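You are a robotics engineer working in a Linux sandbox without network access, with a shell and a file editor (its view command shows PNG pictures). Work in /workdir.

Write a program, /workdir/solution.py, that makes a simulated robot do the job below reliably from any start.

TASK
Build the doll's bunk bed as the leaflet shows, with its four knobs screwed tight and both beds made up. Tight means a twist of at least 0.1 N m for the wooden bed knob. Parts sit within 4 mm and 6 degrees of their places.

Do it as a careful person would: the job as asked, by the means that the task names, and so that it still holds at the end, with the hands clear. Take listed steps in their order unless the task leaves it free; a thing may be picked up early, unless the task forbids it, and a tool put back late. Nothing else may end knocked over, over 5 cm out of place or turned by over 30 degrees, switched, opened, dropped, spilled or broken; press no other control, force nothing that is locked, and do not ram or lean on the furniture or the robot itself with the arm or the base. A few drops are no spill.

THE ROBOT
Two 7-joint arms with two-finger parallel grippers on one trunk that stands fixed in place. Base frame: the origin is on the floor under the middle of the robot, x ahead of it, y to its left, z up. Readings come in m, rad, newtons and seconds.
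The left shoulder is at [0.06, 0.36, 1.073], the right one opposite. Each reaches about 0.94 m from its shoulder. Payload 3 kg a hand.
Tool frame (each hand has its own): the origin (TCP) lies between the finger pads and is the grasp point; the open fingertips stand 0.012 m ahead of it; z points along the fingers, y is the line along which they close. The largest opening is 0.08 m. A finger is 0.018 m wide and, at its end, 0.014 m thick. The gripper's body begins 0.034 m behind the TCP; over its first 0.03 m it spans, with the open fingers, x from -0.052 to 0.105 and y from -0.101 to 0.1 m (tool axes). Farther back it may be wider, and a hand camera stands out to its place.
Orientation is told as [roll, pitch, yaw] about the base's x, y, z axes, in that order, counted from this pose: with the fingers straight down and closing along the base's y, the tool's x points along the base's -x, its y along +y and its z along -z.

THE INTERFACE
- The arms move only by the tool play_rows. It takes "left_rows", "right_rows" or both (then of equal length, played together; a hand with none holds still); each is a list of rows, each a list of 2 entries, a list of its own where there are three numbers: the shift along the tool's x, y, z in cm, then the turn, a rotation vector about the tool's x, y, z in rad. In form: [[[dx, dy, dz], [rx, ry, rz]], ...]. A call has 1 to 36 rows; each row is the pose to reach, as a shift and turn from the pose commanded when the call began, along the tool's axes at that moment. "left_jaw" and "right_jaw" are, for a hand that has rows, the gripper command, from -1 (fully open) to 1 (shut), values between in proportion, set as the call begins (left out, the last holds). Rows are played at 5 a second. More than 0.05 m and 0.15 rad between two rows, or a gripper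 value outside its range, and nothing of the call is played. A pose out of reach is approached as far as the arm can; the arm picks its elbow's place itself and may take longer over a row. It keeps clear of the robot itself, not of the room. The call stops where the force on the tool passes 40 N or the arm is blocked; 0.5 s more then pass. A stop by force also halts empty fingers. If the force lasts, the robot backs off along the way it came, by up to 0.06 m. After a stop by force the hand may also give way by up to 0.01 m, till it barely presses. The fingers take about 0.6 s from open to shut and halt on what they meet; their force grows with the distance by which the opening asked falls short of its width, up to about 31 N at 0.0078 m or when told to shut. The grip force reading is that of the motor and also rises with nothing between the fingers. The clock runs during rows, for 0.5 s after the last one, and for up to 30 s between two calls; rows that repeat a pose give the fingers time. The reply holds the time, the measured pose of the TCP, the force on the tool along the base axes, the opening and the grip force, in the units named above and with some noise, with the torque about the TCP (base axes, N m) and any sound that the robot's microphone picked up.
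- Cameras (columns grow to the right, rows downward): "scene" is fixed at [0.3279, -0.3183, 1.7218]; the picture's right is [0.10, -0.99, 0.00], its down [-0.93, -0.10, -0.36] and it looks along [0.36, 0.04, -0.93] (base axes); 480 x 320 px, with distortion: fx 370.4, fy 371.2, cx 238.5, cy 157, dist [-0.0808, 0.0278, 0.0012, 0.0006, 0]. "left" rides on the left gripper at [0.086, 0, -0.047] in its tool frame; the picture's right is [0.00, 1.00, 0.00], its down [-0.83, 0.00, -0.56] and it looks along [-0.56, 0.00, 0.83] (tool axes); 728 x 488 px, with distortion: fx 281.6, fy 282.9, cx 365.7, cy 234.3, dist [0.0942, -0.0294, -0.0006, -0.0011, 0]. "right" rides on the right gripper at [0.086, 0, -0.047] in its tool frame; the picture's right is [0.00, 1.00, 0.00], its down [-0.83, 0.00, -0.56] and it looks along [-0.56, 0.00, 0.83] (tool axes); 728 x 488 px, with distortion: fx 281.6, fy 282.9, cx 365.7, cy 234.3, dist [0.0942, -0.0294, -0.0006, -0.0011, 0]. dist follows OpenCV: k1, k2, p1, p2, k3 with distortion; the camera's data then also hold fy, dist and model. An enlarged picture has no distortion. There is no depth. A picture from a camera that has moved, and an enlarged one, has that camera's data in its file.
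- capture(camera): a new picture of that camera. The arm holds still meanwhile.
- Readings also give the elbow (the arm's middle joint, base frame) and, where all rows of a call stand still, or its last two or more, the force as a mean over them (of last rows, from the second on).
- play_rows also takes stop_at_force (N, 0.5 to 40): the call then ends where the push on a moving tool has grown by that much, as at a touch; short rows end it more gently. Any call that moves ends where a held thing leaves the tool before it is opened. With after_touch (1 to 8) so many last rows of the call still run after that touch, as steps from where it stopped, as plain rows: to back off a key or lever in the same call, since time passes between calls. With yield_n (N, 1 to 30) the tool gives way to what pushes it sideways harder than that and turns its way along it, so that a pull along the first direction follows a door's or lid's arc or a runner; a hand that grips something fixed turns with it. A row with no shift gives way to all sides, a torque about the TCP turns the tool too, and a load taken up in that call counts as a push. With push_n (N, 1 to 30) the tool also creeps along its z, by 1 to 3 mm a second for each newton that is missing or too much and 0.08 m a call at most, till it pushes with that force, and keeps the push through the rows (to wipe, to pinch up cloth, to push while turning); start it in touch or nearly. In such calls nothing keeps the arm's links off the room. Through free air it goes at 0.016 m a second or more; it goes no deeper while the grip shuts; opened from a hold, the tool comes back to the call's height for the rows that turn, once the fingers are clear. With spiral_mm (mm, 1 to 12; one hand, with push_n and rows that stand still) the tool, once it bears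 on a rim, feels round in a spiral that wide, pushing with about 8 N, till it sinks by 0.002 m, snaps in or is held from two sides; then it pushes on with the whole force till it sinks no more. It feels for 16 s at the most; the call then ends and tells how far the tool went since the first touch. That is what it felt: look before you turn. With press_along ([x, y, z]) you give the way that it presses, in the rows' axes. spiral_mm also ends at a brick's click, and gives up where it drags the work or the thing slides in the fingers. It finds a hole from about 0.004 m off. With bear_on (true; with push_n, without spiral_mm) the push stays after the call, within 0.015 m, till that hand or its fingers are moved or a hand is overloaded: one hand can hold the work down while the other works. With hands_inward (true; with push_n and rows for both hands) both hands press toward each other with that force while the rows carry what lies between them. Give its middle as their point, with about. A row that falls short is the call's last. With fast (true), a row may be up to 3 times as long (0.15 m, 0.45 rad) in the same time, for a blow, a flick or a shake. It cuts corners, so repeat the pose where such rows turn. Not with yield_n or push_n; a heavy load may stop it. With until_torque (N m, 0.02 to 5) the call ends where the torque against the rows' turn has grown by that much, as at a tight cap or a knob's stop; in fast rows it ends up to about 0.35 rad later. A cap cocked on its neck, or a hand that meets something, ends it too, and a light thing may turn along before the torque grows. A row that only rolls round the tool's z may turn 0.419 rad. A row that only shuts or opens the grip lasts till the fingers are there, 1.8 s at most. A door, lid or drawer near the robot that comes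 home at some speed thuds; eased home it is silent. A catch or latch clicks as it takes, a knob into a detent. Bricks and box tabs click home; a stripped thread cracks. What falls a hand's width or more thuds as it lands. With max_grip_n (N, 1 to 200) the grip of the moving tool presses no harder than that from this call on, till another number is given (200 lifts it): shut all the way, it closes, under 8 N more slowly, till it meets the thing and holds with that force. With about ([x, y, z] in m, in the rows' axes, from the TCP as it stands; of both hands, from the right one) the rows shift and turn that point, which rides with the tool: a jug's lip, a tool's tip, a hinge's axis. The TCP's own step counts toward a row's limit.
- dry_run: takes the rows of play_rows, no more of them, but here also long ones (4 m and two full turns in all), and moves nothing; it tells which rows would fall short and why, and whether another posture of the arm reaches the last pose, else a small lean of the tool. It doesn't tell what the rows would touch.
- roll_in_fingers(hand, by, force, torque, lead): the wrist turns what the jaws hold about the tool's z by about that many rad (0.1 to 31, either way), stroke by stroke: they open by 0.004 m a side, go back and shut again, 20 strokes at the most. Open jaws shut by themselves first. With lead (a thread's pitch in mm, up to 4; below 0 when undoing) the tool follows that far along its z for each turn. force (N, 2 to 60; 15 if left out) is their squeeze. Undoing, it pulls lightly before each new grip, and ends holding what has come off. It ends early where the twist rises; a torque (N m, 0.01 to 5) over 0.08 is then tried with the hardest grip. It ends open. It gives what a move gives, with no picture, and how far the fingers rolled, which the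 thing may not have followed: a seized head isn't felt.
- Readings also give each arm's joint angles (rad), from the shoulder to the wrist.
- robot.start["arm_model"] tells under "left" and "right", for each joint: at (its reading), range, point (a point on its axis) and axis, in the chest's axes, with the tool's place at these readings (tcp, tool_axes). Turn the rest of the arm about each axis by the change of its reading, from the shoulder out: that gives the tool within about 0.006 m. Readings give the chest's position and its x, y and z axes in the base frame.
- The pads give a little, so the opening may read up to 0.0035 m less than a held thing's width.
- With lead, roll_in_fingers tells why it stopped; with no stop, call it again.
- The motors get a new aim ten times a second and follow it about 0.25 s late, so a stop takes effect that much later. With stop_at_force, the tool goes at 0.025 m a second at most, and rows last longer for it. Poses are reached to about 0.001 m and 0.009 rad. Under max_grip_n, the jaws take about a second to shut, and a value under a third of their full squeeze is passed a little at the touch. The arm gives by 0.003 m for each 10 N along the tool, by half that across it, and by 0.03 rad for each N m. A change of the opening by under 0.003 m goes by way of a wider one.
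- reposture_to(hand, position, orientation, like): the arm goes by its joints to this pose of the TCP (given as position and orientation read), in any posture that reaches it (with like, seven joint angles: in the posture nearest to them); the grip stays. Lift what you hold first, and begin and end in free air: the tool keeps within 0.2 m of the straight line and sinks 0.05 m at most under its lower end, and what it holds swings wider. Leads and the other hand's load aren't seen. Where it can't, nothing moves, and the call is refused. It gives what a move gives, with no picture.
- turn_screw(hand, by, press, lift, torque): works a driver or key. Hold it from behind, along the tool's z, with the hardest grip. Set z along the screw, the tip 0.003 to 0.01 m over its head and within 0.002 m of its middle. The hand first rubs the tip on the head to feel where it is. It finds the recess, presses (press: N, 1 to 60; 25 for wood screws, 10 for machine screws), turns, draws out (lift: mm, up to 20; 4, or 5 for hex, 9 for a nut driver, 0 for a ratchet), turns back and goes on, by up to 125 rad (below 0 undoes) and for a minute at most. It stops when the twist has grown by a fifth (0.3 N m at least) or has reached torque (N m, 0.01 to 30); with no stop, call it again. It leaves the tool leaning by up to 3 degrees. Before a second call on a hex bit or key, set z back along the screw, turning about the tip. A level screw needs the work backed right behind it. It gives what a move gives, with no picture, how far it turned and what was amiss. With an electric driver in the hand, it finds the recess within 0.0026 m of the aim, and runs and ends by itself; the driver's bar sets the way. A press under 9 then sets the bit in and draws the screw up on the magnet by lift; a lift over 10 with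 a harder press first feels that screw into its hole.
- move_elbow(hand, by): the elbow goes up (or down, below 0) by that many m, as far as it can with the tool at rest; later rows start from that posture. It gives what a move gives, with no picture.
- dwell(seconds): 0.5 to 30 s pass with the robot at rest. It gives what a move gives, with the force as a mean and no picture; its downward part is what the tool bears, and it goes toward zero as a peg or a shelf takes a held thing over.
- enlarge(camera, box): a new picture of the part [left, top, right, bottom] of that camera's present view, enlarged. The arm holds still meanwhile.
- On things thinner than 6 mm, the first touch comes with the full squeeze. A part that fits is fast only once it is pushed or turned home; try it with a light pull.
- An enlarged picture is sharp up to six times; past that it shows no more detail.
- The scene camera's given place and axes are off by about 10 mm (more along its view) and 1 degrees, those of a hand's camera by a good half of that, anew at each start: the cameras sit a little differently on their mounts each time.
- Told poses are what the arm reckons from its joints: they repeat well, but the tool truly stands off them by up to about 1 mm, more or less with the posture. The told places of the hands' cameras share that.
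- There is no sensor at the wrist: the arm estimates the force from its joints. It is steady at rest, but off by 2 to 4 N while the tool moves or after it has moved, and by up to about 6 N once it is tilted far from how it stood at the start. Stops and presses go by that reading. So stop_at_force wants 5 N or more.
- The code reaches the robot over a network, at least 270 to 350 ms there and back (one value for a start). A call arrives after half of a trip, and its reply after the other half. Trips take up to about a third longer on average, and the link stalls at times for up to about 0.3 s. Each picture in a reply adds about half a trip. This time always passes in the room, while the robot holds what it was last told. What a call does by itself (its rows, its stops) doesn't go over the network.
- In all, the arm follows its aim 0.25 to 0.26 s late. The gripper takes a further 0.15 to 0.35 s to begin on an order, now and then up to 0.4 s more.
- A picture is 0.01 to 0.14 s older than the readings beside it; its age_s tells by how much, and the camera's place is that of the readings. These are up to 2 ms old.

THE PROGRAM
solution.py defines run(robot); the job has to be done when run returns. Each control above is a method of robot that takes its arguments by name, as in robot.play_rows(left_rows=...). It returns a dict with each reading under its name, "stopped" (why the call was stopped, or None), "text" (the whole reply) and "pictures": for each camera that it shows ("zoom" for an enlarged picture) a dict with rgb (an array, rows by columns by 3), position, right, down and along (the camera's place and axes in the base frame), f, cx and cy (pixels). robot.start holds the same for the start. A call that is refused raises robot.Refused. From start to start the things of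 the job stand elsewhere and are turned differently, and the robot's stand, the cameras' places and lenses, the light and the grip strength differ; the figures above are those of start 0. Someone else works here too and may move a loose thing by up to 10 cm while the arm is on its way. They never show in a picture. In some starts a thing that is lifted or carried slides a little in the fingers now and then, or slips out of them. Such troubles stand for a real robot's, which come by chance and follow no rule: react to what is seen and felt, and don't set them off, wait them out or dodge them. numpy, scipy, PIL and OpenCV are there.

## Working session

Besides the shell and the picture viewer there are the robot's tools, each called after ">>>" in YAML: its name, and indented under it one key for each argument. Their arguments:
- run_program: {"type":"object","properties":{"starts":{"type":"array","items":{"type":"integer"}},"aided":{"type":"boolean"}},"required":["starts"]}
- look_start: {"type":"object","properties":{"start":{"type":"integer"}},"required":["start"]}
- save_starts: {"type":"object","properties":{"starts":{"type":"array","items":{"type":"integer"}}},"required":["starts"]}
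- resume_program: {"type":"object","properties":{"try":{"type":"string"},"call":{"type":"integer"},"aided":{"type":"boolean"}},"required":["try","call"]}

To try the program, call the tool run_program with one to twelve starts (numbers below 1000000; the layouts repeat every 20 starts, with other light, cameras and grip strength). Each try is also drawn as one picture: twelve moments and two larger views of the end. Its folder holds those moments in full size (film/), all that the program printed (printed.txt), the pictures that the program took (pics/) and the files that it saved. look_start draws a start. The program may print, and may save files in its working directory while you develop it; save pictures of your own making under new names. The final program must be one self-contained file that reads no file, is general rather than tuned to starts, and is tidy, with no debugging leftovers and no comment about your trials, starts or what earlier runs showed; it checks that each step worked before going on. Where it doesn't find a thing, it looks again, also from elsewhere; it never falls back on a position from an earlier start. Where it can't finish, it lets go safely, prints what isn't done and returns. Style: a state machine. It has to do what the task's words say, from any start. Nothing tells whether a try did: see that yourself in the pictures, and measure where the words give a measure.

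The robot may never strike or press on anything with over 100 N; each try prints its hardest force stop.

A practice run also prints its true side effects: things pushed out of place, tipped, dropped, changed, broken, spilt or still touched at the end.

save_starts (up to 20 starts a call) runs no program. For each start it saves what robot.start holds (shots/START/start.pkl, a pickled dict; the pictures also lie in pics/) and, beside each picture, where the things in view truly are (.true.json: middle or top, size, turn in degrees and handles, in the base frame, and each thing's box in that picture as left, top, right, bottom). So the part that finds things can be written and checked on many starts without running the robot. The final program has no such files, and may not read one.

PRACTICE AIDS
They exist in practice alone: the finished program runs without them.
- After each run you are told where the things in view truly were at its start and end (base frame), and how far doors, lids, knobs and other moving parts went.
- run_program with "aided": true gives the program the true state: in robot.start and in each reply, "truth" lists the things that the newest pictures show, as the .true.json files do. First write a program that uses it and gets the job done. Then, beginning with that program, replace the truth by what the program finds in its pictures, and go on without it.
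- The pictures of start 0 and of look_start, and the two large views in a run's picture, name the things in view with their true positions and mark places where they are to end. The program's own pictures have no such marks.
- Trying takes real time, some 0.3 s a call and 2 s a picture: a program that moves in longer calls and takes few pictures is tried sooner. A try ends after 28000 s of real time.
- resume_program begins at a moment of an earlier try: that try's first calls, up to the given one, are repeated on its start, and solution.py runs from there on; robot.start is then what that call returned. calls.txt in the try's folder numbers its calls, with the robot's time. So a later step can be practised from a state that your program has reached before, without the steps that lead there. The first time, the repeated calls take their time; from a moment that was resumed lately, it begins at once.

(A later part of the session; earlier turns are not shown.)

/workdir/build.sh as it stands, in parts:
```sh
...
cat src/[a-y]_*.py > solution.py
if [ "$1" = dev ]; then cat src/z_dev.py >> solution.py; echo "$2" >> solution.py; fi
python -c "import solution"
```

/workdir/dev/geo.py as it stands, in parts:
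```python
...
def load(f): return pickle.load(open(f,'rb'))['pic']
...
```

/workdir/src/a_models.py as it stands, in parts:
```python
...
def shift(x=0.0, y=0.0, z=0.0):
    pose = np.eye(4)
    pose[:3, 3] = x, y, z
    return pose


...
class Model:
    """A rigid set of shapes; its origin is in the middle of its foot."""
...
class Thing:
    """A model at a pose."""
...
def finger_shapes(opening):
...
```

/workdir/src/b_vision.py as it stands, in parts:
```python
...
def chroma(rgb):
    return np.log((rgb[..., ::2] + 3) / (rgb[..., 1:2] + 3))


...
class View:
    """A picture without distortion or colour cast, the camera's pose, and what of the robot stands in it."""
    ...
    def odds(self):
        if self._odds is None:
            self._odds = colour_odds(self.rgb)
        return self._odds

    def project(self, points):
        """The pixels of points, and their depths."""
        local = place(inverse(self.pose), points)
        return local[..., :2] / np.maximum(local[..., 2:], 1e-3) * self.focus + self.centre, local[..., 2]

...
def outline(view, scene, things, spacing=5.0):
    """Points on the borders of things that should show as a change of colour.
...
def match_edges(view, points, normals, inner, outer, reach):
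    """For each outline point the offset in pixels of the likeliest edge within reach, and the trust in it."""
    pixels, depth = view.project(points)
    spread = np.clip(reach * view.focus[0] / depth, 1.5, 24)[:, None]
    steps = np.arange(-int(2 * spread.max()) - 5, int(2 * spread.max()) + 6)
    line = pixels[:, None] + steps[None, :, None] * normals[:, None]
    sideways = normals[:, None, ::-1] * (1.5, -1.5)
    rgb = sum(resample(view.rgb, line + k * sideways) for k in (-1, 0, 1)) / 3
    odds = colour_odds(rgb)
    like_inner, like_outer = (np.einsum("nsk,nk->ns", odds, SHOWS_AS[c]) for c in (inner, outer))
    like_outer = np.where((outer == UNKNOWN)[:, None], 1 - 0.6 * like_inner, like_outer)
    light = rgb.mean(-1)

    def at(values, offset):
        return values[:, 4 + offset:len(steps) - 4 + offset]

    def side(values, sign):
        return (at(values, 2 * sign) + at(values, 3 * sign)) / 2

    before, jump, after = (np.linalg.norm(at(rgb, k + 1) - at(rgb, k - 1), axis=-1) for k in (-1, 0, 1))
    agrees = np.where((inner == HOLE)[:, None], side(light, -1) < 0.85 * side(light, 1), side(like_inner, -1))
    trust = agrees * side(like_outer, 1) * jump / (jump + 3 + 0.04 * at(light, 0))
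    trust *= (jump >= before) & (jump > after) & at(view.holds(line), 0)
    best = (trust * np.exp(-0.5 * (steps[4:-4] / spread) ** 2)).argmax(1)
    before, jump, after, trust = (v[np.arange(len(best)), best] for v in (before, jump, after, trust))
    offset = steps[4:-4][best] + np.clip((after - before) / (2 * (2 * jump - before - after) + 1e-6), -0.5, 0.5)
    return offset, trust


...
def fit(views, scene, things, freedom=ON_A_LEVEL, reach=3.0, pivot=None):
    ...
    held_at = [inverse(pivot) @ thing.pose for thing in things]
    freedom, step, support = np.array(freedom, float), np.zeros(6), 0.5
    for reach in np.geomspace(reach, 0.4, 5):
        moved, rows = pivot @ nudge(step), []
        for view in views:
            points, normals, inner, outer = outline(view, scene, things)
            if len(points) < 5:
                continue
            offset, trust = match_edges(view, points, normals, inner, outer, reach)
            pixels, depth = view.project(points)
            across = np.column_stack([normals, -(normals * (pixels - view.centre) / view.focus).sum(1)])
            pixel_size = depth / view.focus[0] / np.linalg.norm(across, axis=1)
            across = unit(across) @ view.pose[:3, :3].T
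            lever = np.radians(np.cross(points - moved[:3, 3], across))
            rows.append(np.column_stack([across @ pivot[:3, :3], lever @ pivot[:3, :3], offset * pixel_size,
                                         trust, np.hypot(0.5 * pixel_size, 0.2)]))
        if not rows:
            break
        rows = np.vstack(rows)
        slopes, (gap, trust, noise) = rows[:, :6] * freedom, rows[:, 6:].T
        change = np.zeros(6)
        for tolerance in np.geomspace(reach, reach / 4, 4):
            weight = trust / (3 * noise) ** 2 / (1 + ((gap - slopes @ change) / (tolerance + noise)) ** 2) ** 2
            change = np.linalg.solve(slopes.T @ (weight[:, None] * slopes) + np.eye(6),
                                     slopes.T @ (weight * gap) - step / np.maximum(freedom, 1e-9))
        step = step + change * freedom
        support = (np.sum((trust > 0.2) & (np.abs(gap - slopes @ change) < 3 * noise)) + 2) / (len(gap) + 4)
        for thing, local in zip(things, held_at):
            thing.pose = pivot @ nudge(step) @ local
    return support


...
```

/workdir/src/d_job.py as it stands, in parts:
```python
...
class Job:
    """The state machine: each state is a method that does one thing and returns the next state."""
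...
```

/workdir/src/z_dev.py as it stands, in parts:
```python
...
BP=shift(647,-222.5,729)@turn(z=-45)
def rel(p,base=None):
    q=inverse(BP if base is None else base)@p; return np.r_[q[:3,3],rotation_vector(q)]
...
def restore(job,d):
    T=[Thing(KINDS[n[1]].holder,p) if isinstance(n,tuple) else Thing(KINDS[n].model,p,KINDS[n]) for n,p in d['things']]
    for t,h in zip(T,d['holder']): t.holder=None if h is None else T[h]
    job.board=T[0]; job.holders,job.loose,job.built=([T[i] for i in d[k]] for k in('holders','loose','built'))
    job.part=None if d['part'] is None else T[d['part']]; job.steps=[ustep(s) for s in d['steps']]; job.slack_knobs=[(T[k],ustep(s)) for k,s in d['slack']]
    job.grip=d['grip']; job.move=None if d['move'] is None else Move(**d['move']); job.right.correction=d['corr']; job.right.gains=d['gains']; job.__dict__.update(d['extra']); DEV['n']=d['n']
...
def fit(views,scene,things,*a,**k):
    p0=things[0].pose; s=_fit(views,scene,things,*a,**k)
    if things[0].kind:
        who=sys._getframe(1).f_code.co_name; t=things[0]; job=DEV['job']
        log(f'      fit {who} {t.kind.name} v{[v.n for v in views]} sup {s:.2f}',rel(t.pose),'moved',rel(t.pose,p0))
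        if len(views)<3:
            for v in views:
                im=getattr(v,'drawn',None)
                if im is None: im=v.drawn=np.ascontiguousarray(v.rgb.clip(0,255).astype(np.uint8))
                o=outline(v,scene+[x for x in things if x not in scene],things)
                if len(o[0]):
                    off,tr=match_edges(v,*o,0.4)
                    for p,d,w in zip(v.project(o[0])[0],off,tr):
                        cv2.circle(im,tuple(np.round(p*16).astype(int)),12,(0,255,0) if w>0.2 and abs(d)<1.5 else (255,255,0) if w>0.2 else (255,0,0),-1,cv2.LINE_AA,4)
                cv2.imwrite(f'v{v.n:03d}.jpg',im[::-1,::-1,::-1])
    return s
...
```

>>> run_program:
  starts: [0,1,2]

```text
start 0: the program ran to its end; ended at 108 s after 47 calls; force stops 0; side effects: none; picture: runs/014_start0/film.png
truly, at the start (base frame, m): upper bunk frame middle [0.898, -0.339, 0.737], turned -45.0 degrees; bed post middle [0.488, 0.099, 0.788], turned -45.0 degrees; bed post middle [0.53, 0.057, 0.788], turned -45.0 degrees; bed post middle [0.573, 0.014, 0.788], turned -45.0 degrees; bed post middle [0.615, -0.028, 0.788], turned -45.0 degrees; doll mattress middle [0.795, -0.392, 0.74], turned -45.0 degrees; blue doll pillow middle [0.885, -0.482, 0.737], turned -45.0 degrees; doll mattress middle [0.728, -0.46, 0.74], turned -45.0 degrees; purple doll pillow middle [0.818, -0.549, 0.737], turned -45.0 degrees; guard rail middle [0.467, -0.156, 0.749], turned -45.0 degrees; bunk ladder middle [0.368, -0.064, 0.798], turned -45.0 degrees; wooden bed knob middle [0.438, 0.049, 0.739], turned -45.0 degrees; wooden bed knob middle [0.481, 0.007, 0.739], turned -45.0 degrees; wooden bed knob middle [0.523, -0.035, 0.739], turned -45.0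 degrees; wooden bed knob middle [0.566, -0.078, 0.739], turned -45.0 degrees; green project board middle [0.647, -0.223, 0.738], turned -45.0 degrees
truly, at the end (base frame, m): upper bunk frame middle [0.898, -0.339, 0.737], turned -45.0 degrees; bed post middle [0.488, 0.099, 0.788], turned -45.0 degrees; bed post middle [0.53, 0.057, 0.788], turned -45.0 degrees; bed post middle [0.573, 0.014, 0.788], turned -45.0 degrees; bed post middle [0.615, -0.028, 0.788], turned -45.0 degrees; doll mattress middle [0.668, -0.202, 0.761], turned -45.0 degrees; blue doll pillow middle [0.885, -0.482, 0.737], turned -45.0 degrees; doll mattress middle [0.728, -0.46, 0.74], turned -45.0 degrees; purple doll pillow middle [0.818, -0.549, 0.737], turned -45.0 degrees; guard rail middle [0.467, -0.156, 0.749], turned -45.0 degrees; bunk ladder middle [0.368, -0.064, 0.798], turned -45.0 degrees; wooden bed knob middle [0.438, 0.049, 0.739], turned -45.0 degrees; wooden bed knob middle [0.481, 0.007, 0.739], turned -45.0 degrees; wooden bed knob middle [0.523, -0.035, 0.739], turned -45.0 degrees; wooden bed knob middle [0.566, -0.078, 0.739], turned -45.0 degrees; lower bunk frame middle [0.668, -0.202, 0.749], turned -45.0 degrees
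approach: the blue pillow is not where it was
approach: the blue pillow is not where it was
t 107.3 calls 47 cpu 30

start 1: the program ran to its end; ended at 104 s after 44 calls; force stops 0; side effects: none; picture: runs/014_start1/film.png
truly, at the start (base frame, m): upper bunk frame middle [0.898, -0.34, 0.737], turned -45.0 degrees; bed post middle [0.488, 0.099, 0.788], turned -45.0 degrees; bed post middle [0.53, 0.056, 0.788], turned -45.0 degrees; bed post middle [0.573, 0.014, 0.788], turned -45.0 degrees; bed post middle [0.615, -0.028, 0.788], turned -45.0 degrees; doll mattress middle [0.795, -0.393, 0.74], turned -45.0 degrees; blue doll pillow middle [0.885, -0.482, 0.737], turned -45.0 degrees; doll mattress middle [0.728, -0.46, 0.74], turned -45.0 degrees; purple doll pillow middle [0.818, -0.55, 0.737], turned -45.0 degrees; guard rail middle [0.467, -0.156, 0.749], turned -45.0 degrees; bunk ladder middle [0.368, -0.064, 0.798], turned -45.0 degrees; wooden bed knob middle [0.438, 0.049, 0.739], turned -45.0 degrees; wooden bed knob middle [0.481, 0.007, 0.739], turned -45.0 degrees; wooden bed knob middle [0.523, -0.035, 0.739], turned -45.0 degrees; wooden bed knob middle [0.566, -0.078, 0.739], turned -45.0 degrees; lower bunk frame middle [0.668, -0.202, 0.749], turned -45.0 degrees
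truly, at the end (base frame, m): upper bunk frame middle [0.898, -0.34, 0.737], turned -45.0 degrees; bed post middle [0.488, 0.099, 0.788], turned -45.0 degrees; bed post middle [0.53, 0.056, 0.788], turned -45.0 degrees; bed post middle [0.573, 0.014, 0.788], turned -45.0 degrees; bed post middle [0.615, -0.028, 0.788], turned -45.0 degrees; doll mattress middle [0.669, -0.201, 0.761], turned -45.0 degrees; blue doll pillow middle [0.885, -0.482, 0.737], turned -45.0 degrees; doll mattress middle [0.728, -0.46, 0.74], turned -45.0 degrees; purple doll pillow middle [0.818, -0.55, 0.737], turned -45.0 degrees; guard rail middle [0.467, -0.156, 0.749], turned -45.0 degrees; bunk ladder middle [0.368, -0.064, 0.798], turned -45.0 degrees; wooden bed knob middle [0.438, 0.049, 0.739], turned -45.0 degrees; wooden bed knob middle [0.481, 0.007, 0.739], turned -45.0 degrees; wooden bed knob middle [0.523, -0.035, 0.739], turned -45.0 degrees; wooden bed knob middle [0.566, -0.078, 0.739], turned -45.0 degrees; lower bunk frame middle [0.668, -0.202, 0.749], turned -45.0 degrees
approach: the blue pillow is not where it was
approach: the blue pillow is not where it was
t 103.7 calls 44 cpu 28

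start 2: the program ran to its end; ended at 105 s after 47 calls; force stops 0; side effects: none; picture: runs/014_start2/film.png
truly, at the start (base frame, m): upper bunk frame middle [0.898, -0.339, 0.737], turned -45.0 degrees; bed post middle [0.488, 0.099, 0.788], turned -45.0 degrees; bed post middle [0.53, 0.057, 0.788], turned -45.0 degrees; bed post middle [0.573, 0.014, 0.788], turned -45.0 degrees; bed post middle [0.615, -0.028, 0.788], turned -45.0 degrees; doll mattress middle [0.795, -0.392, 0.74], turned -45.0 degrees; blue doll pillow middle [0.885, -0.482, 0.737], turned -45.0 degrees; doll mattress middle [0.728, -0.46, 0.74], turned -45.0 degrees; purple doll pillow middle [0.818, -0.549, 0.737], turned -45.0 degrees; guard rail middle [0.467, -0.156, 0.749], turned -45.0 degrees; bunk ladder middle [0.368, -0.064, 0.798], turned -45.0 degrees; wooden bed knob middle [0.438, 0.049, 0.739], turned -45.0 degrees; wooden bed knob middle [0.481, 0.007, 0.739], turned -45.0 degrees; wooden bed knob middle [0.523, -0.035, 0.739], turned -45.0 degrees; wooden bed knob middle [0.566, -0.078, 0.739], turned -45.0 degrees; lower bunk frame middle [0.668, -0.202, 0.749], turned -45.0 degrees
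truly, at the end (base frame, m): upper bunk frame middle [0.898, -0.339, 0.737], turned -45.0 degrees; bed post middle [0.488, 0.099, 0.788], turned -45.0 degrees; bed post middle [0.53, 0.057, 0.788], turned -45.0 degrees; bed post middle [0.573, 0.014, 0.788], turned -45.0 degrees; bed post middle [0.615, -0.028, 0.788], turned -45.0 degrees; doll mattress middle [0.668, -0.202, 0.761], turned -45.0 degrees; blue doll pillow middle [0.885, -0.482, 0.737], turned -45.0 degrees; doll mattress middle [0.728, -0.46, 0.74], turned -45.0 degrees; purple doll pillow middle [0.818, -0.549, 0.737], turned -45.0 degrees; guard rail middle [0.467, -0.156, 0.749], turned -45.0 degrees; bunk ladder middle [0.368, -0.064, 0.798], turned -45.0 degrees; wooden bed knob middle [0.438, 0.049, 0.739], turned -45.0 degrees; wooden bed knob middle [0.481, 0.007, 0.739], turned -45.0 degrees; wooden bed knob middle [0.523, -0.035, 0.739], turned -45.0 degrees; wooden bed knob middle [0.566, -0.078, 0.739], turned -45.0 degrees; lower bunk frame middle [0.668, -0.202, 0.749], turned -45.0 degrees
approach: the blue pillow is not where it was
approach: the blue pillow is not where it was
t 104.5 calls 47 cpu 27
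```

```bash
cd /workdir; cut -c1-230 runs/014_start0/log.txt; ls runs/014_start0; head -20 runs/014_start0/calls.txt | cut -c1-150
```

```text
== find_board after call 0 step mattress/15 cpu 1
   #1 t=3.3 l 13 {} [-685.8  264.2  373.3] wr 28 q7 -0.01 w 80.0 F [0.6, 0.9, 0.6] Tz 0.21  
== calibrate_camera after call 1 step mattress/15 cpu 4
   #2 t=9.8 r 10 {} [-212.1  -11.   298.3] wr -33 q7 -0.138 w 80.0 F [-0.4, 1.0, 0.8] Tz 0.06  
   #4 t=12.8 r 8 {} [ 18.1 -10.9 297.2] wr -11 q7 -0.452 w 80.0 F [-0.6, 1.4, -0.6] Tz 0.12  
   #6 t=15.7 r 7 {} [207.6  -9.5 297.6] wr 1 q7 -0.714 w 80.0 F [-0.7, 0.2, 0.1] Tz -0.07  
      fit calibrate_camera board v[3, 5, 7] sup 0.77 [ 0.2 -5.2  2.8  0.   0.  -0. ] moved [-17.9  -5.6   6.8   0.    0.   -0. ]
      fit calibrate_camera board v[3, 5, 7] sup 0.77 [ 0.1 -5.2  2.8  0.   0.  -0. ] moved [-0.  0. -0.  0.  0. -0.]
      match lower frame 0.53 0.73 [-0.3 24.5  4.2  0.   0.   0.2]
   #8 t=22.1 r 12 {} [ 33.9   3.7 193.6] wr 49 q7 -1.443 w 80.0 F [0.3, -0.2, 0.0] Tz 0.21  
   #11 t=26.5 r 12 {} [  0.1  27.2 198.7] wr -14 q7 -0.365 w 80.0 F [-0.8, 0.7, -0.2] Tz 0.06  
   #14 t=31.5 r 15 {} [-50.3  15.6 189.4] wr -98 q7 0.941 w 80.0 F [0.9, 0.5, -0.4] Tz 0.1  
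      match lower frame 0.52 0.86 [ 0.5 25.   3.6 -0.2 -0.8 -0. ]
      match lower frame 0.55 0.82 [-1.1 24.8  1.5 -0.6 -0.1  0.2]
      match lower frame 0.47 0.8 [-2.2 24.9 -1.3 -0.2 -0.2  0.2]
      match lower frame 0.58 0.94 [ 3.5 25.4  1.3 -0.  -0.2  0.1]
      match lower frame 0.64 0.92 [-2.3 25.1  2.6 -0.7 -0.5  0.1]
      match lower frame 0.62 0.94 [-5.8 31.2  1.2 -0.4 -0.2 -0.1]
      calibrate [-5.1  2.7  4.3 -0.2  0.6  0.2] [-0.1 30.  -0.   0.   0.   0.1] 0.13
      fit calibrate_camera board v[3, 5, 7] sup 0.92 [-0.1  0.2 -0.   0.   0.   0.1] moved [-0.3  5.4  0.   0.   0.   0.1]
      fit follow_bed lower frame v[3, 5, 7] sup 0.82 [ 0.  29.8  0.3  0.   0.   0.1] moved [ 0.1 -0.2  0.3  0.   0.  -0. ]
      match upper frame 0.6 0.85 [ 260.3   95.7   -0.    -0.    -0.  -180. ]
      fit follow_part upper frame v[3, 5, 7] sup 0.85 [ 260.3   95.7   -0.    -0.    -0.  -180. ] moved [ 0.  0.  0.  0.  0. -0.]
      fit follow_part upper frame v[3, 5, 7] sup 0.88 [260.3  95.7  -0.    0.    0.   -0. ] moved [ 0. -0.  0.  0.  0. -0.]
      match mattress 0.85 0.99 [ 225.1 -109.8   -0.     0.     0.     0. ]
      fit follow_part mattress v[3, 5, 7] sup 0.99 [ 225.1 -109.8   -0.     0.     0.     0. ] moved [-0. -0.  0.  0.  0.  0.]
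      match mattress 0.56 0.68 [225.3 -15.   -0.    0.    0.    0.1]
      fit follow_part mattress v[3, 5, 7] sup 0.68 [225.3 -15.   -0.    0.    0.    0.1] moved [ 0. -0.  0.  0.  0. -0.]
      match blue pillow 0.67 0.78 [352.1 -14.3  -0.    0.    0.  179. ]
      fit follow_part blue pillow v[3, 5, 7] sup 0.76 [352.1 -14.3  -0.    0.    0.  179.6] moved [ 0.  -0.   0.   0.   0.   0.6]
      match purple pillow 0.49 0.62 [ 351.8 -109.5   -0.     0.     0.   177.9]
      fit follow_part purple pillow v[3, 5, 7] sup 0.62 [ 351.8 -109.5   -0.     0.     0.   178.6] moved [0.  0.  0.  0.  0.  0.7]
      match composite 0.75 0.97 [-174.7  -80.4   -0.     0.     0.     0.2]
      fit follow_part guard rail v[3, 5, 7] sup 0.97 [-174.7  -80.4    2.     0.     0.     0.2] moved [0. 0. 0. 0. 0. 0.]
      match composite 0.64 0.94 [-341.1  114.9   -0.     0.     0.    -0.5]
      fit follow_part post v[3, 5, 7] sup 0.94 [-341.1  114.9    2.     0.     0.    -0.6] moved [ 0.  -0.   0.   0.   0.  -0.1]
      match composite 0.63 0.88 [-220.5  114.9   -0.     0.     0.    -2.3]
      fit follow_part post v[3, 5, 7] sup 0.87 [-220.5  114.9    2.     0.     0.    -2.8] moved [-0.   0.   0.   0.   0.  -0.5]
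      match composite 0.62 0.88 [-280.4  114.7   -0.     0.     0.     0.3]
      fit follow_part post v[3, 5, 7] sup 0.88 [-280.4  114.7    2.     0.     0.     0.4] moved [ 0.  -0.   0.   0.   0.   0.1]
      match composite 0.62 0.88 [-160.1  114.6   -0.     0.     0.    -2. ]
      fit follow_part post v[3, 5, 7] sup 0.88 [-160.1  114.6    2.     0.     0.    -2.3] moved [-0.  -0.   0.   0.   0.  -0.3]
      match composite 0.61 0.92 [-310.3  -85.8   -0.     0.     0.     0.1]
      fit follow_part ladder v[3, 5, 7] sup 0.92 [-310.3  -85.8   -0.     0.     0.     0.1] moved [-0.  0.  0.  0.  0. -0.]
      match knob 0.76 0.82 [-160.7   44.7   -0.     0.     0.    13.5]
      fit follow_part knob v[3, 5, 7] sup 0.84 [-160.7   44.7   -0.     0.     0.    13.6] moved [ 0. -0.  0.  0.  0.  0.]
      match knob 0.74 0.88 [-341.    45.2   -0.     0.     0.    13.6]
      fit follow_part knob v[3, 5, 7] sup 0.88 [-341.    45.2   -0.     0.     0.    13.6] moved [ 0. -0.  0.  0.  0.  0.]
      match knob 0.74 0.82 [-221.   45.   -0.    0.    0.   14.]
      fit follow_part knob v[3, 5, 7] sup 0.82 [-221.1   45.    -0.     0.     0.    14.1] moved [-0.   0.   0.   0.   0.   0.1]
      match knob 0.73 0.84 [-280.9   45.1   -0.     0.     0.    13.7]
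      fit follow_part knob v[3, 5, 7] sup 0.84 [-280.9   45.1   -0.     0.     0.    13.8] moved [0.  0.  0.  0.  0.  0.1]
== choose after call 16 step mattress/15 cpu 26
== approach after call 16 step mattress/15 cpu 26
   #17 t=55.7 r 20 {'right_jaw': -0.95} [199.2 -11.8  77. ] wr 76 q7 -1.899 w 80.0 F [0.0, 1.4, 1.5] Tz 0.1  
   #18 t=57.4 r 4 {'right_jaw': -0.95} [225.8 -15.1  61.2] wr 93 q7 -2.183 w 80.0 F [-0.1, 1.8, 0.1] Tz -0.04  
      fit follow_part mattress v[19] sup 0.98 [225.6 -14.7  -0.    0.    0.    0. ] moved [ 0.4  0.3  0.   0.   0.  -0. ]
== grasp after call 19 step mattress/15 cpu 26
   #20 t=59.1 r 1 {} [225.7 -15.   51. ] wr 93 q7 -2.183 w 80.0 F [-0.4, 0.2, 0.1] Tz 0.14  
   #21 t=61.5 r 8 {'stop_at_force': 8} [225.8 -15.1  22.9] wr 92 q7 -2.183 w 80.0 F [0.2, 1.3, 0.2] Tz 0.14  
   #22 t=64.6 r 1 {'max_grip_n': 10, 'right_jaw': 1.0} [225.6 -15.1  23.1] wr 92 q7 -2.182 w 55.6 F [-0.3, 1.3, 0.3] Tz 0.03  
   #23 t=66.3 r 4 {} [224.9 -15.   52.6] wr 92 q7 -2.182 w 55.6 F [0.1, 1.1, -1.5] Tz -0.16  
== carry after call 23 step mattress/15 cpu 26
   #24 t=69.2 r 10 {} [ 0.2 29.8 71.2] wr 75 q7 -1.782 w 55.6 F [-0.1, 1.2, -1.2] Tz 0.21  
== align after call 24 step mattress/15 cpu 26
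      fit follow_bed lower frame v[25] sup 0.51 [ 0.7 30.3 -0.3  0.   0.   0. ] moved [ 0.6  0.5 -0.6  0.   0.  -0. ]
      fit follow_held mattress v[25] sup 0.97 [ 0.5 29.6 48.3 -0.   0.2 -0. ] moved [ 0.3 -0.2  0.2 -0.   0.2 -0.1]
   #26 t=70.9 r 1 {} [ 1.  30.4 71.5] wr 75 q7 -1.784 w 55.6 F [0.1, 0.6, -1.5] Tz 0.11  
   #27 t=72.4 r 3 {'stop_at_force': 8} [-0.1 30.3 59.8] wr 75 q7 -1.763 w 55.6 F [-0.7, 0.3, 0.6] Tz 0.16  
      fit follow_bed lower frame v[28] sup 0.76 [ 0.9 29.4  0.4  0.   0.  -0.1] moved [ 0.2 -0.8  0.8  0.   0.  -0.2]
      fit follow_held mattress v[28] sup 0.93 [ 0.5 30.  37.   0.1 -0.5  0. ] moved [-0.  -0.2  0.2 -0.  -0.   0. ]
== seat after call 28 step mattress/15 cpu 26
   #29 t=75.0 r 5 {'stop_at_force': 6} [ 0.6 29.7 44.7] wr 75 q7 -1.768 w 55.6 F [0.1, 0.6, 1.0] Tz 0.22  
== release after call 29 step mattress/15 cpu 26
   #30 t=76.4 r 1 {'right_jaw': -0.7} [ 0.7 29.7 44.7] wr 75 q7 -1.768 w 67.6 F [-0.1, 0.7, 1.0] Tz 0.16  
   #31 t=78.3 r 5 {} [ 0.1 29.4 79.6] wr 75 q7 -1.789 w 67.6 F [0.3, 0.6, 0.6] Tz 0.09  
== check after call 31 step mattress/15 cpu 26
      fit follow_bed lower frame v[32] sup 0.71 [ 0.8 30.1 -1.4  0.   0.   0. ] moved [-0.1  0.6 -1.9  0.   0.   0.2]
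      fit check mattress v[32] sup 0.88 [ 0.8 29.6 19.6  0.   0.   0. ] moved [ 0.1 -0.5  0.   0.   0.  -0. ]
== choose after call 32 step blue pillow/14 cpu 27
== approach after call 32 step blue pillow/14 cpu 27
   #33 t=82.3 r 11 {'right_jaw': -0.6} [352.6 -13.9  58.1] wr 98 q7 -2.086 w 63.6 F [-1.1, 0.5, 1.1] Tz 0.04  
      fit follow_part blue pillow v[34] sup 0.65 [352.5 -14.6  -0.    0.    0.  179.9] moved [-0.5  0.3  0.   0.   0.   0.4]
TROUBLE the blue pillow is not where it was
== recover after call 34 step blue pillow/14 cpu 27
   #35 t=84.0 l 1 {'left_jaw': -1.0} [-685.9  264.7  373.6] wr 28 q7 -0.009 w 80.0 F [1.0, 1.9, 0.7] Tz 0.09  
   #36 t=85.1 l 1 {} [-685.9  264.7  373.6] wr 28 q7 -0.009 w 80.0 F [1.2, 1.9, 0.3] Tz 0.07  
   #37 t=86.5 r 1 {'right_jaw': -0.79} [352.5 -13.9  57.6] wr 98 q7 -2.086 w 71.6 F [-1.1, 0.6, 1.1] Tz -0.03  
   #38 t=87.6 r 1 {} [352.5 -13.9  57.6] wr 98 q7 -2.086 w 71.6 F [-1.0, 0.7, 1.2] Tz 0.01  
   #39 t=88.7 l 1 {} [-685.5  265.7  374.8] wr 28 q7 -0.009 w 80.0 F [1.0, 2.3, 0.3] Tz 0.01  
== survey after call 39 step blue pillow/14 cpu 27
   #40 t=93.0 r 17 {} [190.1  -9.9 302. ] wr 0 q7 -0.686 w 71.6 F [0.4, 0.3, -1.3] Tz 0.04  
   #42 t=95.9 r 7 {} [  0.4 -11.5 302.2] wr -12 q7 -0.442 w 71.6 F [0.4, 0.2, 0.8] Tz 0.01  
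   #44 t=98.9 r 8 {} [-230.8  -10.5  301.1] wr -35 q7 -0.113 w 71.6 F [-0.4, 0.8, 0.2] Tz 0.13  
      fit follow_bed lower frame v[41, 43, 45] sup 0.84 [-0.1 29.6  0.2  0.   0.   0.1] moved [-0.8 -0.4  1.6  0.   0.   0. ]
      fit follow_part upper frame v[41, 43, 45] sup 0.89 [260.2  95.7  -0.    0.    0.    0. ] moved [-0.2  0.   0.   0.   0.   0. ]
      fit follow_part mattress v[41, 43, 45] sup 0.99 [ 225.  -109.8   -0.     0.     0.     0.1] moved [-0.1  0.1  0.   0.   0.   0.1]
      fit follow_part purple pillow v[41, 43, 45] sup 0.66 [ 351.5 -109.3   -0.     0.     0.   179.2] moved [ 0.3 -0.2  0.   0.   0.   0.6]
      fit follow_part guard rail v[41, 43, 45] sup 0.96 [-174.7  -80.4    2.     0.     0.     0.2] moved [ 0.1 -0.   0.   0.   0.   0. ]
      fit follow_part post v[41, 43, 45] sup 0.89 [-340.5  114.6    2.     0.     0.    -0.3] moved [ 0.6 -0.3  0.   0.   0.   0.3]
      fit follow_part post v[41, 43, 45] sup 0.88 [-220.   114.4    2.     0.     0.    -1.9] moved [ 0.5 -0.5  0.   0.   0.   0.9]
      fit follow_part post v[41, 43, 45] sup 0.90 [-280.3  114.7    2.     0.     0.     0.2] moved [ 0.1 -0.   0.   0.   0.  -0.2]
      fit follow_part post v[41, 43, 45] sup 0.82 [-160.   114.4    2.     0.     0.    -2.5] moved [ 0.1 -0.2  0.   0.   0.  -0.2]
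      fit follow_part ladder v[41, 43, 45] sup 0.88 [-309.9  -85.8   -0.     0.     0.     0. ] moved [ 0.4 -0.   0.   0.   0.  -0.1]
      fit follow_part knob v[41, 43, 45] sup 0.84 [-160.6   44.8   -0.     0.     0.    13.5] moved [ 0.1  0.   0.   0.   0.  -0. ]
      fit follow_part knob v[41, 43, 45] sup 0.84 [-341.    44.9   -0.     0.     0.    13.6] moved [-0.  -0.3  0.   0.   0.  -0. ]
      fit follow_part knob v[41, 43, 45] sup 0.80 [-221.4   44.8   -0.     0.     0.    14. ] moved [-0.4 -0.1  0.   0.   0.  -0.1]
      fit follow_part knob v[41, 43, 45] sup 0.83 [-280.7   45.1   -0.     0.     0.    13.7] moved [ 0.2 -0.1  0.   0.   0.  -0.1]
      match blue pillow 0.7 0.82 [351.6 -14.3  -0.    0.    0.  179.1]
      fit follow_part blue pillow v[41, 43, 45] sup 0.80 [351.7 -14.4  -0.    0.    0.  179.8] moved [-0.   0.   0.   0.   0.   0.6]
      match purple pillow 0.51 0.65 [ 351.5 -109.3   -0.     0.     0.   178.6]
      fit follow_part purple pillow v[41, 43, 45] sup 0.66 [ 351.5 -109.3   -0.     0.     0.   179.2] moved [-0.  -0.   0.   0.   0.   0.6]
== choose after call 45 step blue pillow/14 cpu 30
== approach after call 45 step blue pillow/14 cpu 30
   #46 t=107.3 r 18 {'right_jaw': -0.6} [352.1 -17.   49.5] wr 98 q7 -2.084 w 65.3 F [-1.7, -0.1, 0.2] Tz -0.01  
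      fit follow_part blue pillow v[47] sup 0.65 [ 352.3  -14.8   -0.    -0.    -0.  -179.9] moved [-0.6  0.4  0.   0.   0.   0.3]
TROUBLE the blue pillow is not where it was
== recover after call 47 step blue pillow/14 cpu 30
calls.txt
film
film.png
log.txt
pics
printed.txt
s016_approach.pkl
s016_choose.pkl
s019_grasp.pkl
s023_carry.pkl
s024_align.pkl
s028_seat.pkl
s029_release.pkl
s031_check.pkl
s032_approach.pkl
s032_choose.pkl
s034_recover.pkl
s039_survey.pkl
s045_approach.pkl
s045_choose.pkl
s047_recover.pkl
solution.py
v003.pkl
v005.pkl
v007.pkl
v009.pkl
v010.pkl
v012.pkl
v013.pkl
v015.pkl
v016.pkl
v019.jpg
v019.pkl
v025.jpg
v025.pkl
v028.jpg
v028.pkl
v032.jpg
v032.pkl
v034.jpg
v034.pkl
v041.pkl
v043.pkl
v045.pkl
v047.jpg
v047.pkl
1 3.3 s play_rows
2 9.8 s play_rows
3 10.1 s capture
4 12.8 s play_rows
5 13.2 s capture
6 15.7 s play_rows
7 16.0 s capture
8 22.1 s play_rows
9 22.5 s capture
10 23.0 s enlarge
11 26.5 s play_rows
12 26.8 s capture
13 27.4 s enlarge
14 31.5 s play_rows
15 31.8 s capture
16 32.4 s enlarge
17 55.7 s play_rows
18 57.4 s play_rows
19 57.7 s capture
20 59.1 s play_rows
```

```bash
cd /workdir; python mont.py pics/m1.png 2 0 runs/014_start0/v034.jpg runs/014_start0/v025.jpg runs/014_start0/v028.jpg runs/014_start0/v032.jpg; cat mont.py
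```

```text
import sys
from PIL import Image
out=sys.argv[1]; cols=int(sys.argv[2]); rot=int(sys.argv[3]); fs=sys.argv[4:]
ims=[Image.open(f).convert('RGB').rotate(rot) for f in fs]
w=max(i.width for i in ims);h=max(i.height for i in ims)
W=Image.new('RGB',(w*cols,h*((len(ims)+cols-1)//cols)))
for k,i in enumerate(ims): W.paste(i,(w*(k%cols),h*(k//cols)))
W.save(out)
```

View /workdir/pics/m1.png

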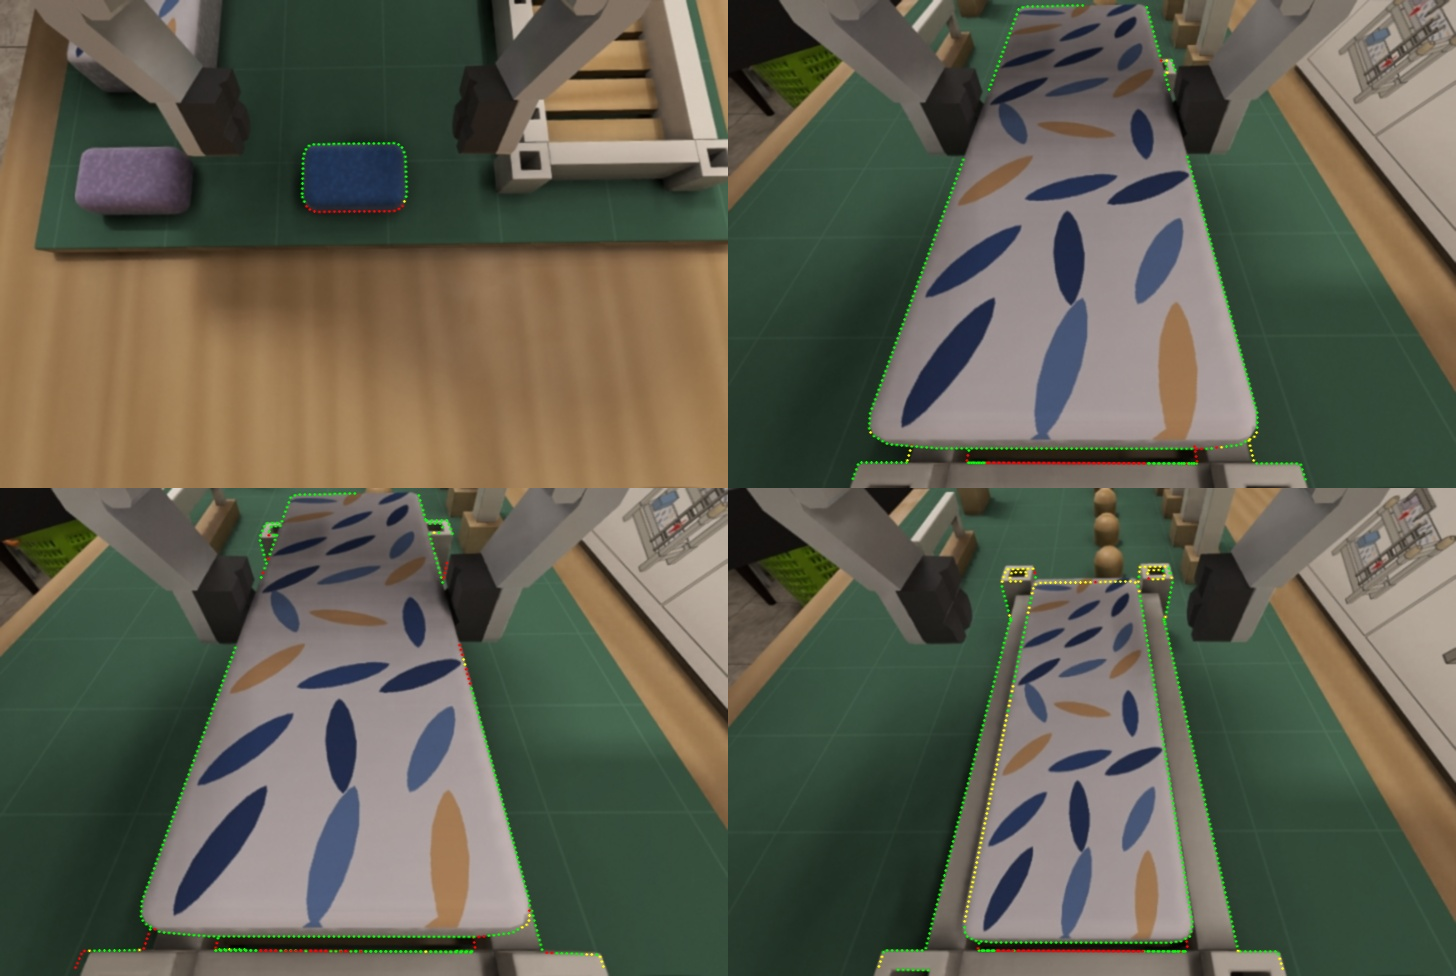

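```bash
cd /workdir; python - <<'E'
p='src/b_vision.py'; s=open(p).read()
s=s.replace('''    """For each outline point the offset in pixels of the likeliest edge within reach, and the trust in it."""
''','''    """Seeks the likeliest edge within reach of each outline point.

    Returns its offset in pixels, the trust in it, and whether the colours at the point speak against an edge there.
    """
''')
s=s.replace('''    trust *= (jump >= before)''','''    denied = np.minimum(agrees, side(like_outer, 1))[:, len(steps) // 2 - 4] < 0.1
    trust *= (jump >= before)''')
s=s.replace("    return offset, trust\n","    return offset, trust, denied\n")
s=s.replace("offset, trust = match_edges(view,","offset, trust, denied = match_edges(view,")
s=s.replace("trust, np.hypot(0.5 * pixel_size, 0.2)]))","trust, np.hypot(0.5 * pixel_size, 0.2), denied]))")
s=s.replace("(gap, trust, noise) = rows","(gap, trust, noise, denied) = rows")
s=s.replace('''        support = (np.sum((trust > 0.2) & (np.abs(gap - slopes @ change) < 3 * noise)) + 2) / (len(gap) + 4)
''','''        found = (trust > 0.2) & (np.abs(gap - slopes @ change) < 3 * noise)
        support = (np.where(found, 1, 0.6 * (1 - denied)).sum() + 2) / (len(gap) + 4)
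''')
open(p,'w').write(s)
p='src/z_dev.py'; s=open(p).read()
s=s.replace("off,tr=match_edges(v,*o,0.4)","off,tr,den=match_edges(v,*o,0.4)").replace("for p,d,w in zip(v.project(o[0])[0],off,tr):","for p,d,w,x in zip(v.project(o[0])[0],off,tr,den):").replace("(255,255,0) if w>0.2 else (255,0,0)","(255,0,0) if x else (255,255,0)")
open(p,'w').write(s)
E
cat > dev/t.py <<'E'
import sys,pickle,glob,importlib,os,time
import numpy as np, cv2
os.chdir('/tmp')
for f in sorted(glob.glob('/workdir/src/[a-z]_*.py')): exec(compile(open(f).read(),f,'exec'))
os.chdir('/workdir')
fit=_fit
np.set_printoptions(precision=2,suppress=True,linewidth=200)
ST0=pickle.load(open('/workdir/shots/0/start.pkl','rb'))
def loadjob(run,pat):
    f=sorted(glob.glob(f'/workdir/runs/{run}/s{pat}*.pkl'))[0]; d=pickle.load(open(f,'rb'))
    class R: start={**d['readings'],'pictures':{}}; Refused=Exception
    job=Job(R); restore(job,d); DEV['job']=job; return job
def loadview(run,n,job):
    d=pickle.load(open(f'/workdir/runs/{run}/v{n:03d}.pkl','rb')); p=dict(d['pic']); p['rgb']=cv2.imdecode(p['rgb'],1)
    v=View(p,job.right.correction,job.right.gains,[Thing(Model(finger_shapes(d['opening'])),d['tool'])]); v.n=n; v.tool=d['tool']; v.truth=d['truth']; v.opening=d['opening']; return v
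def draw(v,scene,things,reach=0.4):
    im=np.ascontiguousarray(v.rgb.clip(0,255).astype(np.uint8))
    scene=scene+[t for t in things if t not in scene]
    o=outline(v,scene,things)
    if len(o[0]):
        off,tr,den=match_edges(v,*o,reach); px=v.project(o[0])[0]
        for p,n,d,t,x in zip(px,o[1],off,tr,den):
            c=(0,255,0) if t>0.2 and abs(d)<1.5 else (255,0,0) if x else (255,255,0)
            cv2.circle(im,tuple(np.round(p*16).astype(int)),12,c,-1,cv2.LINE_AA,4)
    return im[::-1,::-1,::-1]
def sheet(ims,cols=2,name='m1',size=(728,488)):
    ims=[cv2.resize(np.ascontiguousarray(i),size) for i in ims]
    while len(ims)%cols: ims.append(ims[0]*0)
    cv2.imwrite(f'/workdir/pics/{name}.png',np.vstack([np.hstack(ims[i:i+cols]) for i in range(0,len(ims),cols)]))
E
cat > dev/q1.py <<'E'
exec(open('/workdir/dev/t.py').read())
ims=[]
for run in ('014_start0','014_start1','014_start2'):
    job=loadjob(run,'032_approach'); v=loadview(run,34,job); p0=job.part.pose
    for d in (0,6,12,30):
        job.part.pose=p0@shift(0,d); print(run,d,round(fit([v],job.scene,[job.part],(5,5,0,0,0,5),4),2),rel(job.part.pose))
    job=loadjob(run,'031_check'); v=loadview(run,32,job)
    for z in (1,0.3,0):
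        f=job.built[0]; f.pose=BP@shift(0,30); job.built[1].pose=BP@shift(0.5,30,21)
        s=fit([v],job.scene,[f],(4,4,z,0,0,2)); print('   frame',z,round(s,2),rel(f.pose))
    ims.append(draw(v,job.scene,[f]))
sheet(ims)
E
python dev/q1.py
```

```text
014_start0 0 0.66 [352.53 -14.59  -0.02   0.     0.   179.91]
014_start0 6 0.66 [352.53 -14.61  -0.02   0.     0.   179.91]
014_start0 12 0.24 [ 352.5   -25.69   -0.02   -0.     -0.   -179.96]
014_start0 30 0.12 [352.36 -43.33  -0.02   0.     0.   179.54]
   frame 1 0.82 [ 0.76 30.07 -1.44  0.    0.    0.04]
   frame 0.3 0.87 [ 0.76 30.07 -0.71  0.    0.    0.02]
   frame 0 0.8 [ 0.75 29.61  0.    0.    0.   -0.1 ]Traceback (most recent call last):
  File "/workdir/dev/q1.py", line 4, in <module>
    job=loadjob(run,'032_approach'); v=loadview(run,34,job); p0=job.part.pose
  File "<string>", line 10, in loadjob
IndexError: list index out of range
```

View /workdir/pics/m1.png

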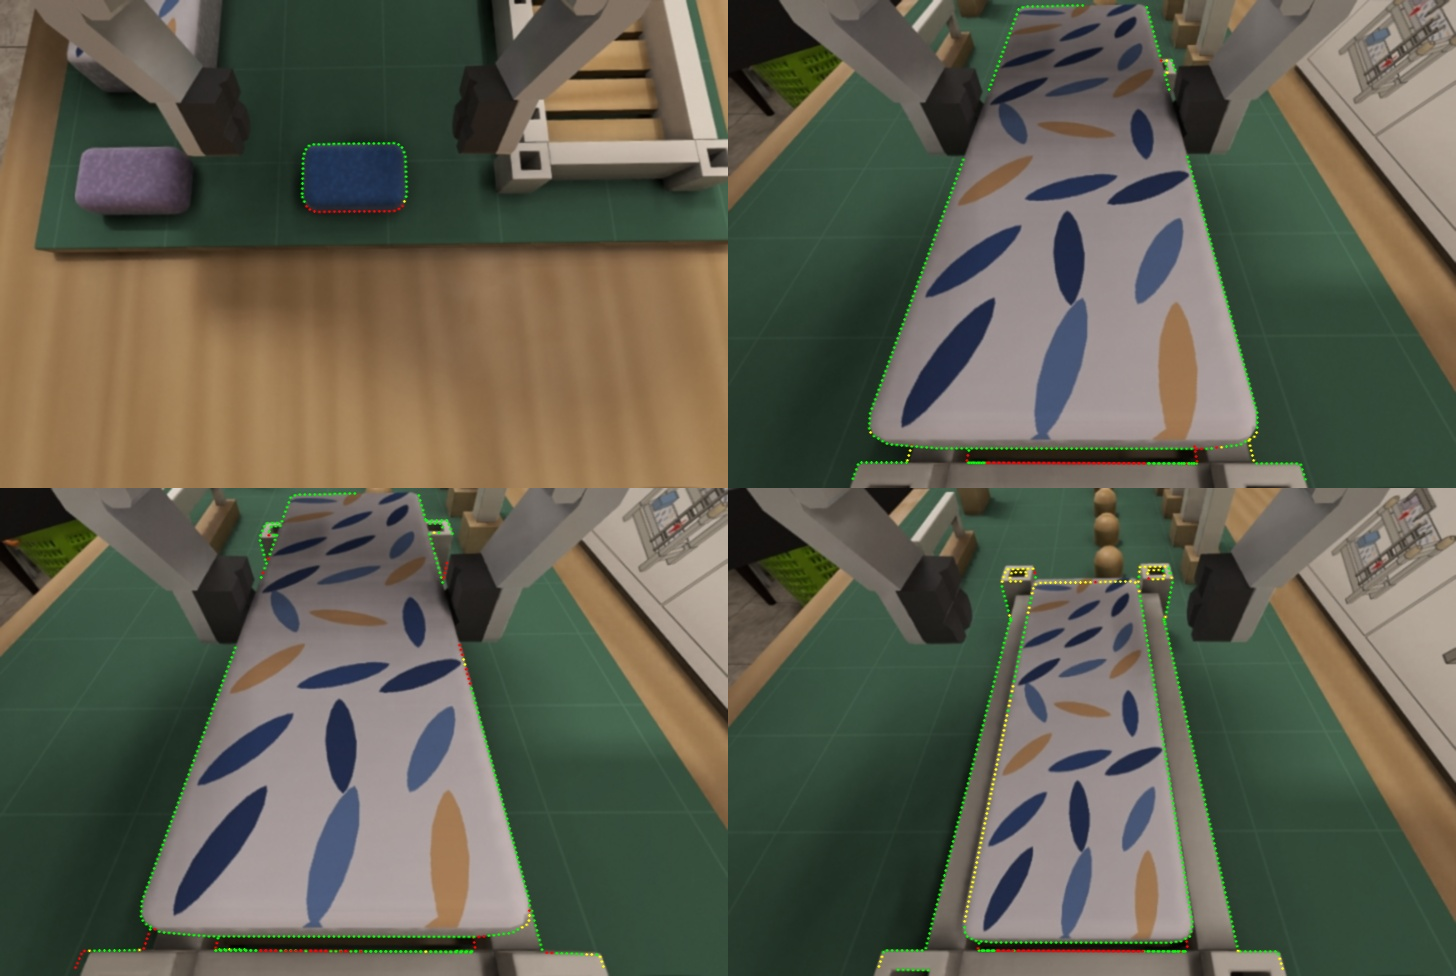

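```bash
cd /workdir; cat > dev/q1.py <<'E'
exec(open('/workdir/dev/t.py').read())
run='014_start0'
job=loadjob(run,'032_approach'); v=loadview(run,34,job)
x=727-355
for y in range(487-225,487-195): print(y,v.rgb[y,x],chroma(v.rgb[y,x]),v.odds[y,x])
E
python dev/q1.py; ls runs/014_start1 | grep '^s'
```

```text
262 [34.12 48.44 37.66] [-0.33 -0.24] [0.99 0.   0.   0.   0.  ]
263 [32.8  47.   36.72] [-0.33 -0.23] [0.99 0.   0.   0.   0.  ]
264 [31.63 45.56 35.51] [-0.34 -0.23] [0.99 0.   0.   0.   0.  ]
265 [31.43 44.79 35.03] [-0.33 -0.23] [0.98 0.01 0.   0.   0.  ]
266 [30.98 43.62 34.44] [-0.32 -0.22] [0.98 0.01 0.   0.   0.  ]
267 [29.88 42.08 33.54] [-0.32 -0.21] [0.98 0.01 0.   0.   0.  ]
268 [29.25 41.07 33.12] [-0.31 -0.2 ] [0.97 0.02 0.   0.   0.  ]
269 [28.47 40.14 31.91] [-0.32 -0.21] [0.97 0.02 0.   0.   0.  ]
270 [27.7  39.21 30.64] [-0.32 -0.23] [0.98 0.01 0.   0.   0.  ]
271 [26.34 37.58 29.06] [-0.32 -0.24] [0.98 0.01 0.   0.   0.  ]
272 [24.76 35.73 27.59] [-0.33 -0.24] [0.98 0.01 0.   0.   0.  ]
273 [22.97 33.78 26.16] [-0.35 -0.23] [0.97 0.01 0.   0.   0.  ]
274 [22.93 32.6  26.33] [-0.32 -0.19] [0.95 0.04 0.   0.   0.  ]
275 [27.27 34.64 31.  ] [-0.22 -0.1 ] [0.68 0.3  0.   0.   0.  ]
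276 [34.47 38.98 38.8 ] [-0.11 -0.  ] [0.06 0.89 0.   0.   0.03]
277 [39.14 41.38 44.37] [-0.05  0.07] [0.   0.84 0.   0.   0.13]
278 [39.85 41.33 46.16] [-0.03  0.1 ] [0.   0.7  0.   0.   0.28]
279 [39.36 41.24 47.13] [-0.04  0.13] [0.   0.62 0.   0.01 0.34]
280 [37.22 40.4  47.93] [-0.08  0.16] [0.   0.51 0.   0.04 0.4 ]
281 [33.7  38.29 48.3 ] [-0.12  0.22] [0.   0.22 0.   0.36 0.33]
282 [30.68 37.16 50.18] [-0.18  0.28] [0.   0.02 0.   0.9  0.04]
283 [28.89 37.77 53.77] [-0.25  0.33] [0.   0.   0.   0.98 0.  ]
284 [29.05 40.15 58.98] [-0.3   0.36] [0.   0.   0.   0.99 0.  ]
285 [29.73 43.12 64.65] [-0.34  0.38] [0.   0.   0.   0.99 0.  ]
286 [30.31 45.34 69.32] [-0.37  0.4 ] [0.   0.   0.   0.99 0.  ]
287 [30.87 47.11 72.91] [-0.39  0.42] [0.   0.   0.   0.99 0.  ]
288 [31.83 49.01 75.99] [-0.4   0.42] [0.   0.   0.   0.99 0.  ]
289 [33.15 50.65 78.58] [-0.39  0.42] [0.   0.   0.   0.99 0.  ]
290 [33.53 51.24 79.84] [-0.4   0.42] [0.   0.   0.   0.99 0.  ]
291 [33.48 51.12 79.95] [-0.39  0.43] [0.   0.   0.   0.99 0.  ]
s016_approach.pkl
s016_choose.pkl
s019_grasp.pkl
s023_carry.pkl
s024_align.pkl
s025_seat.pkl
s026_release.pkl
s028_check.pkl
s029_approach.pkl
s029_choose.pkl
s031_recover.pkl
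s036_survey.pkl
s042_approach.pkl
s042_choose.pkl
s044_recover.pkl
solution.py
```

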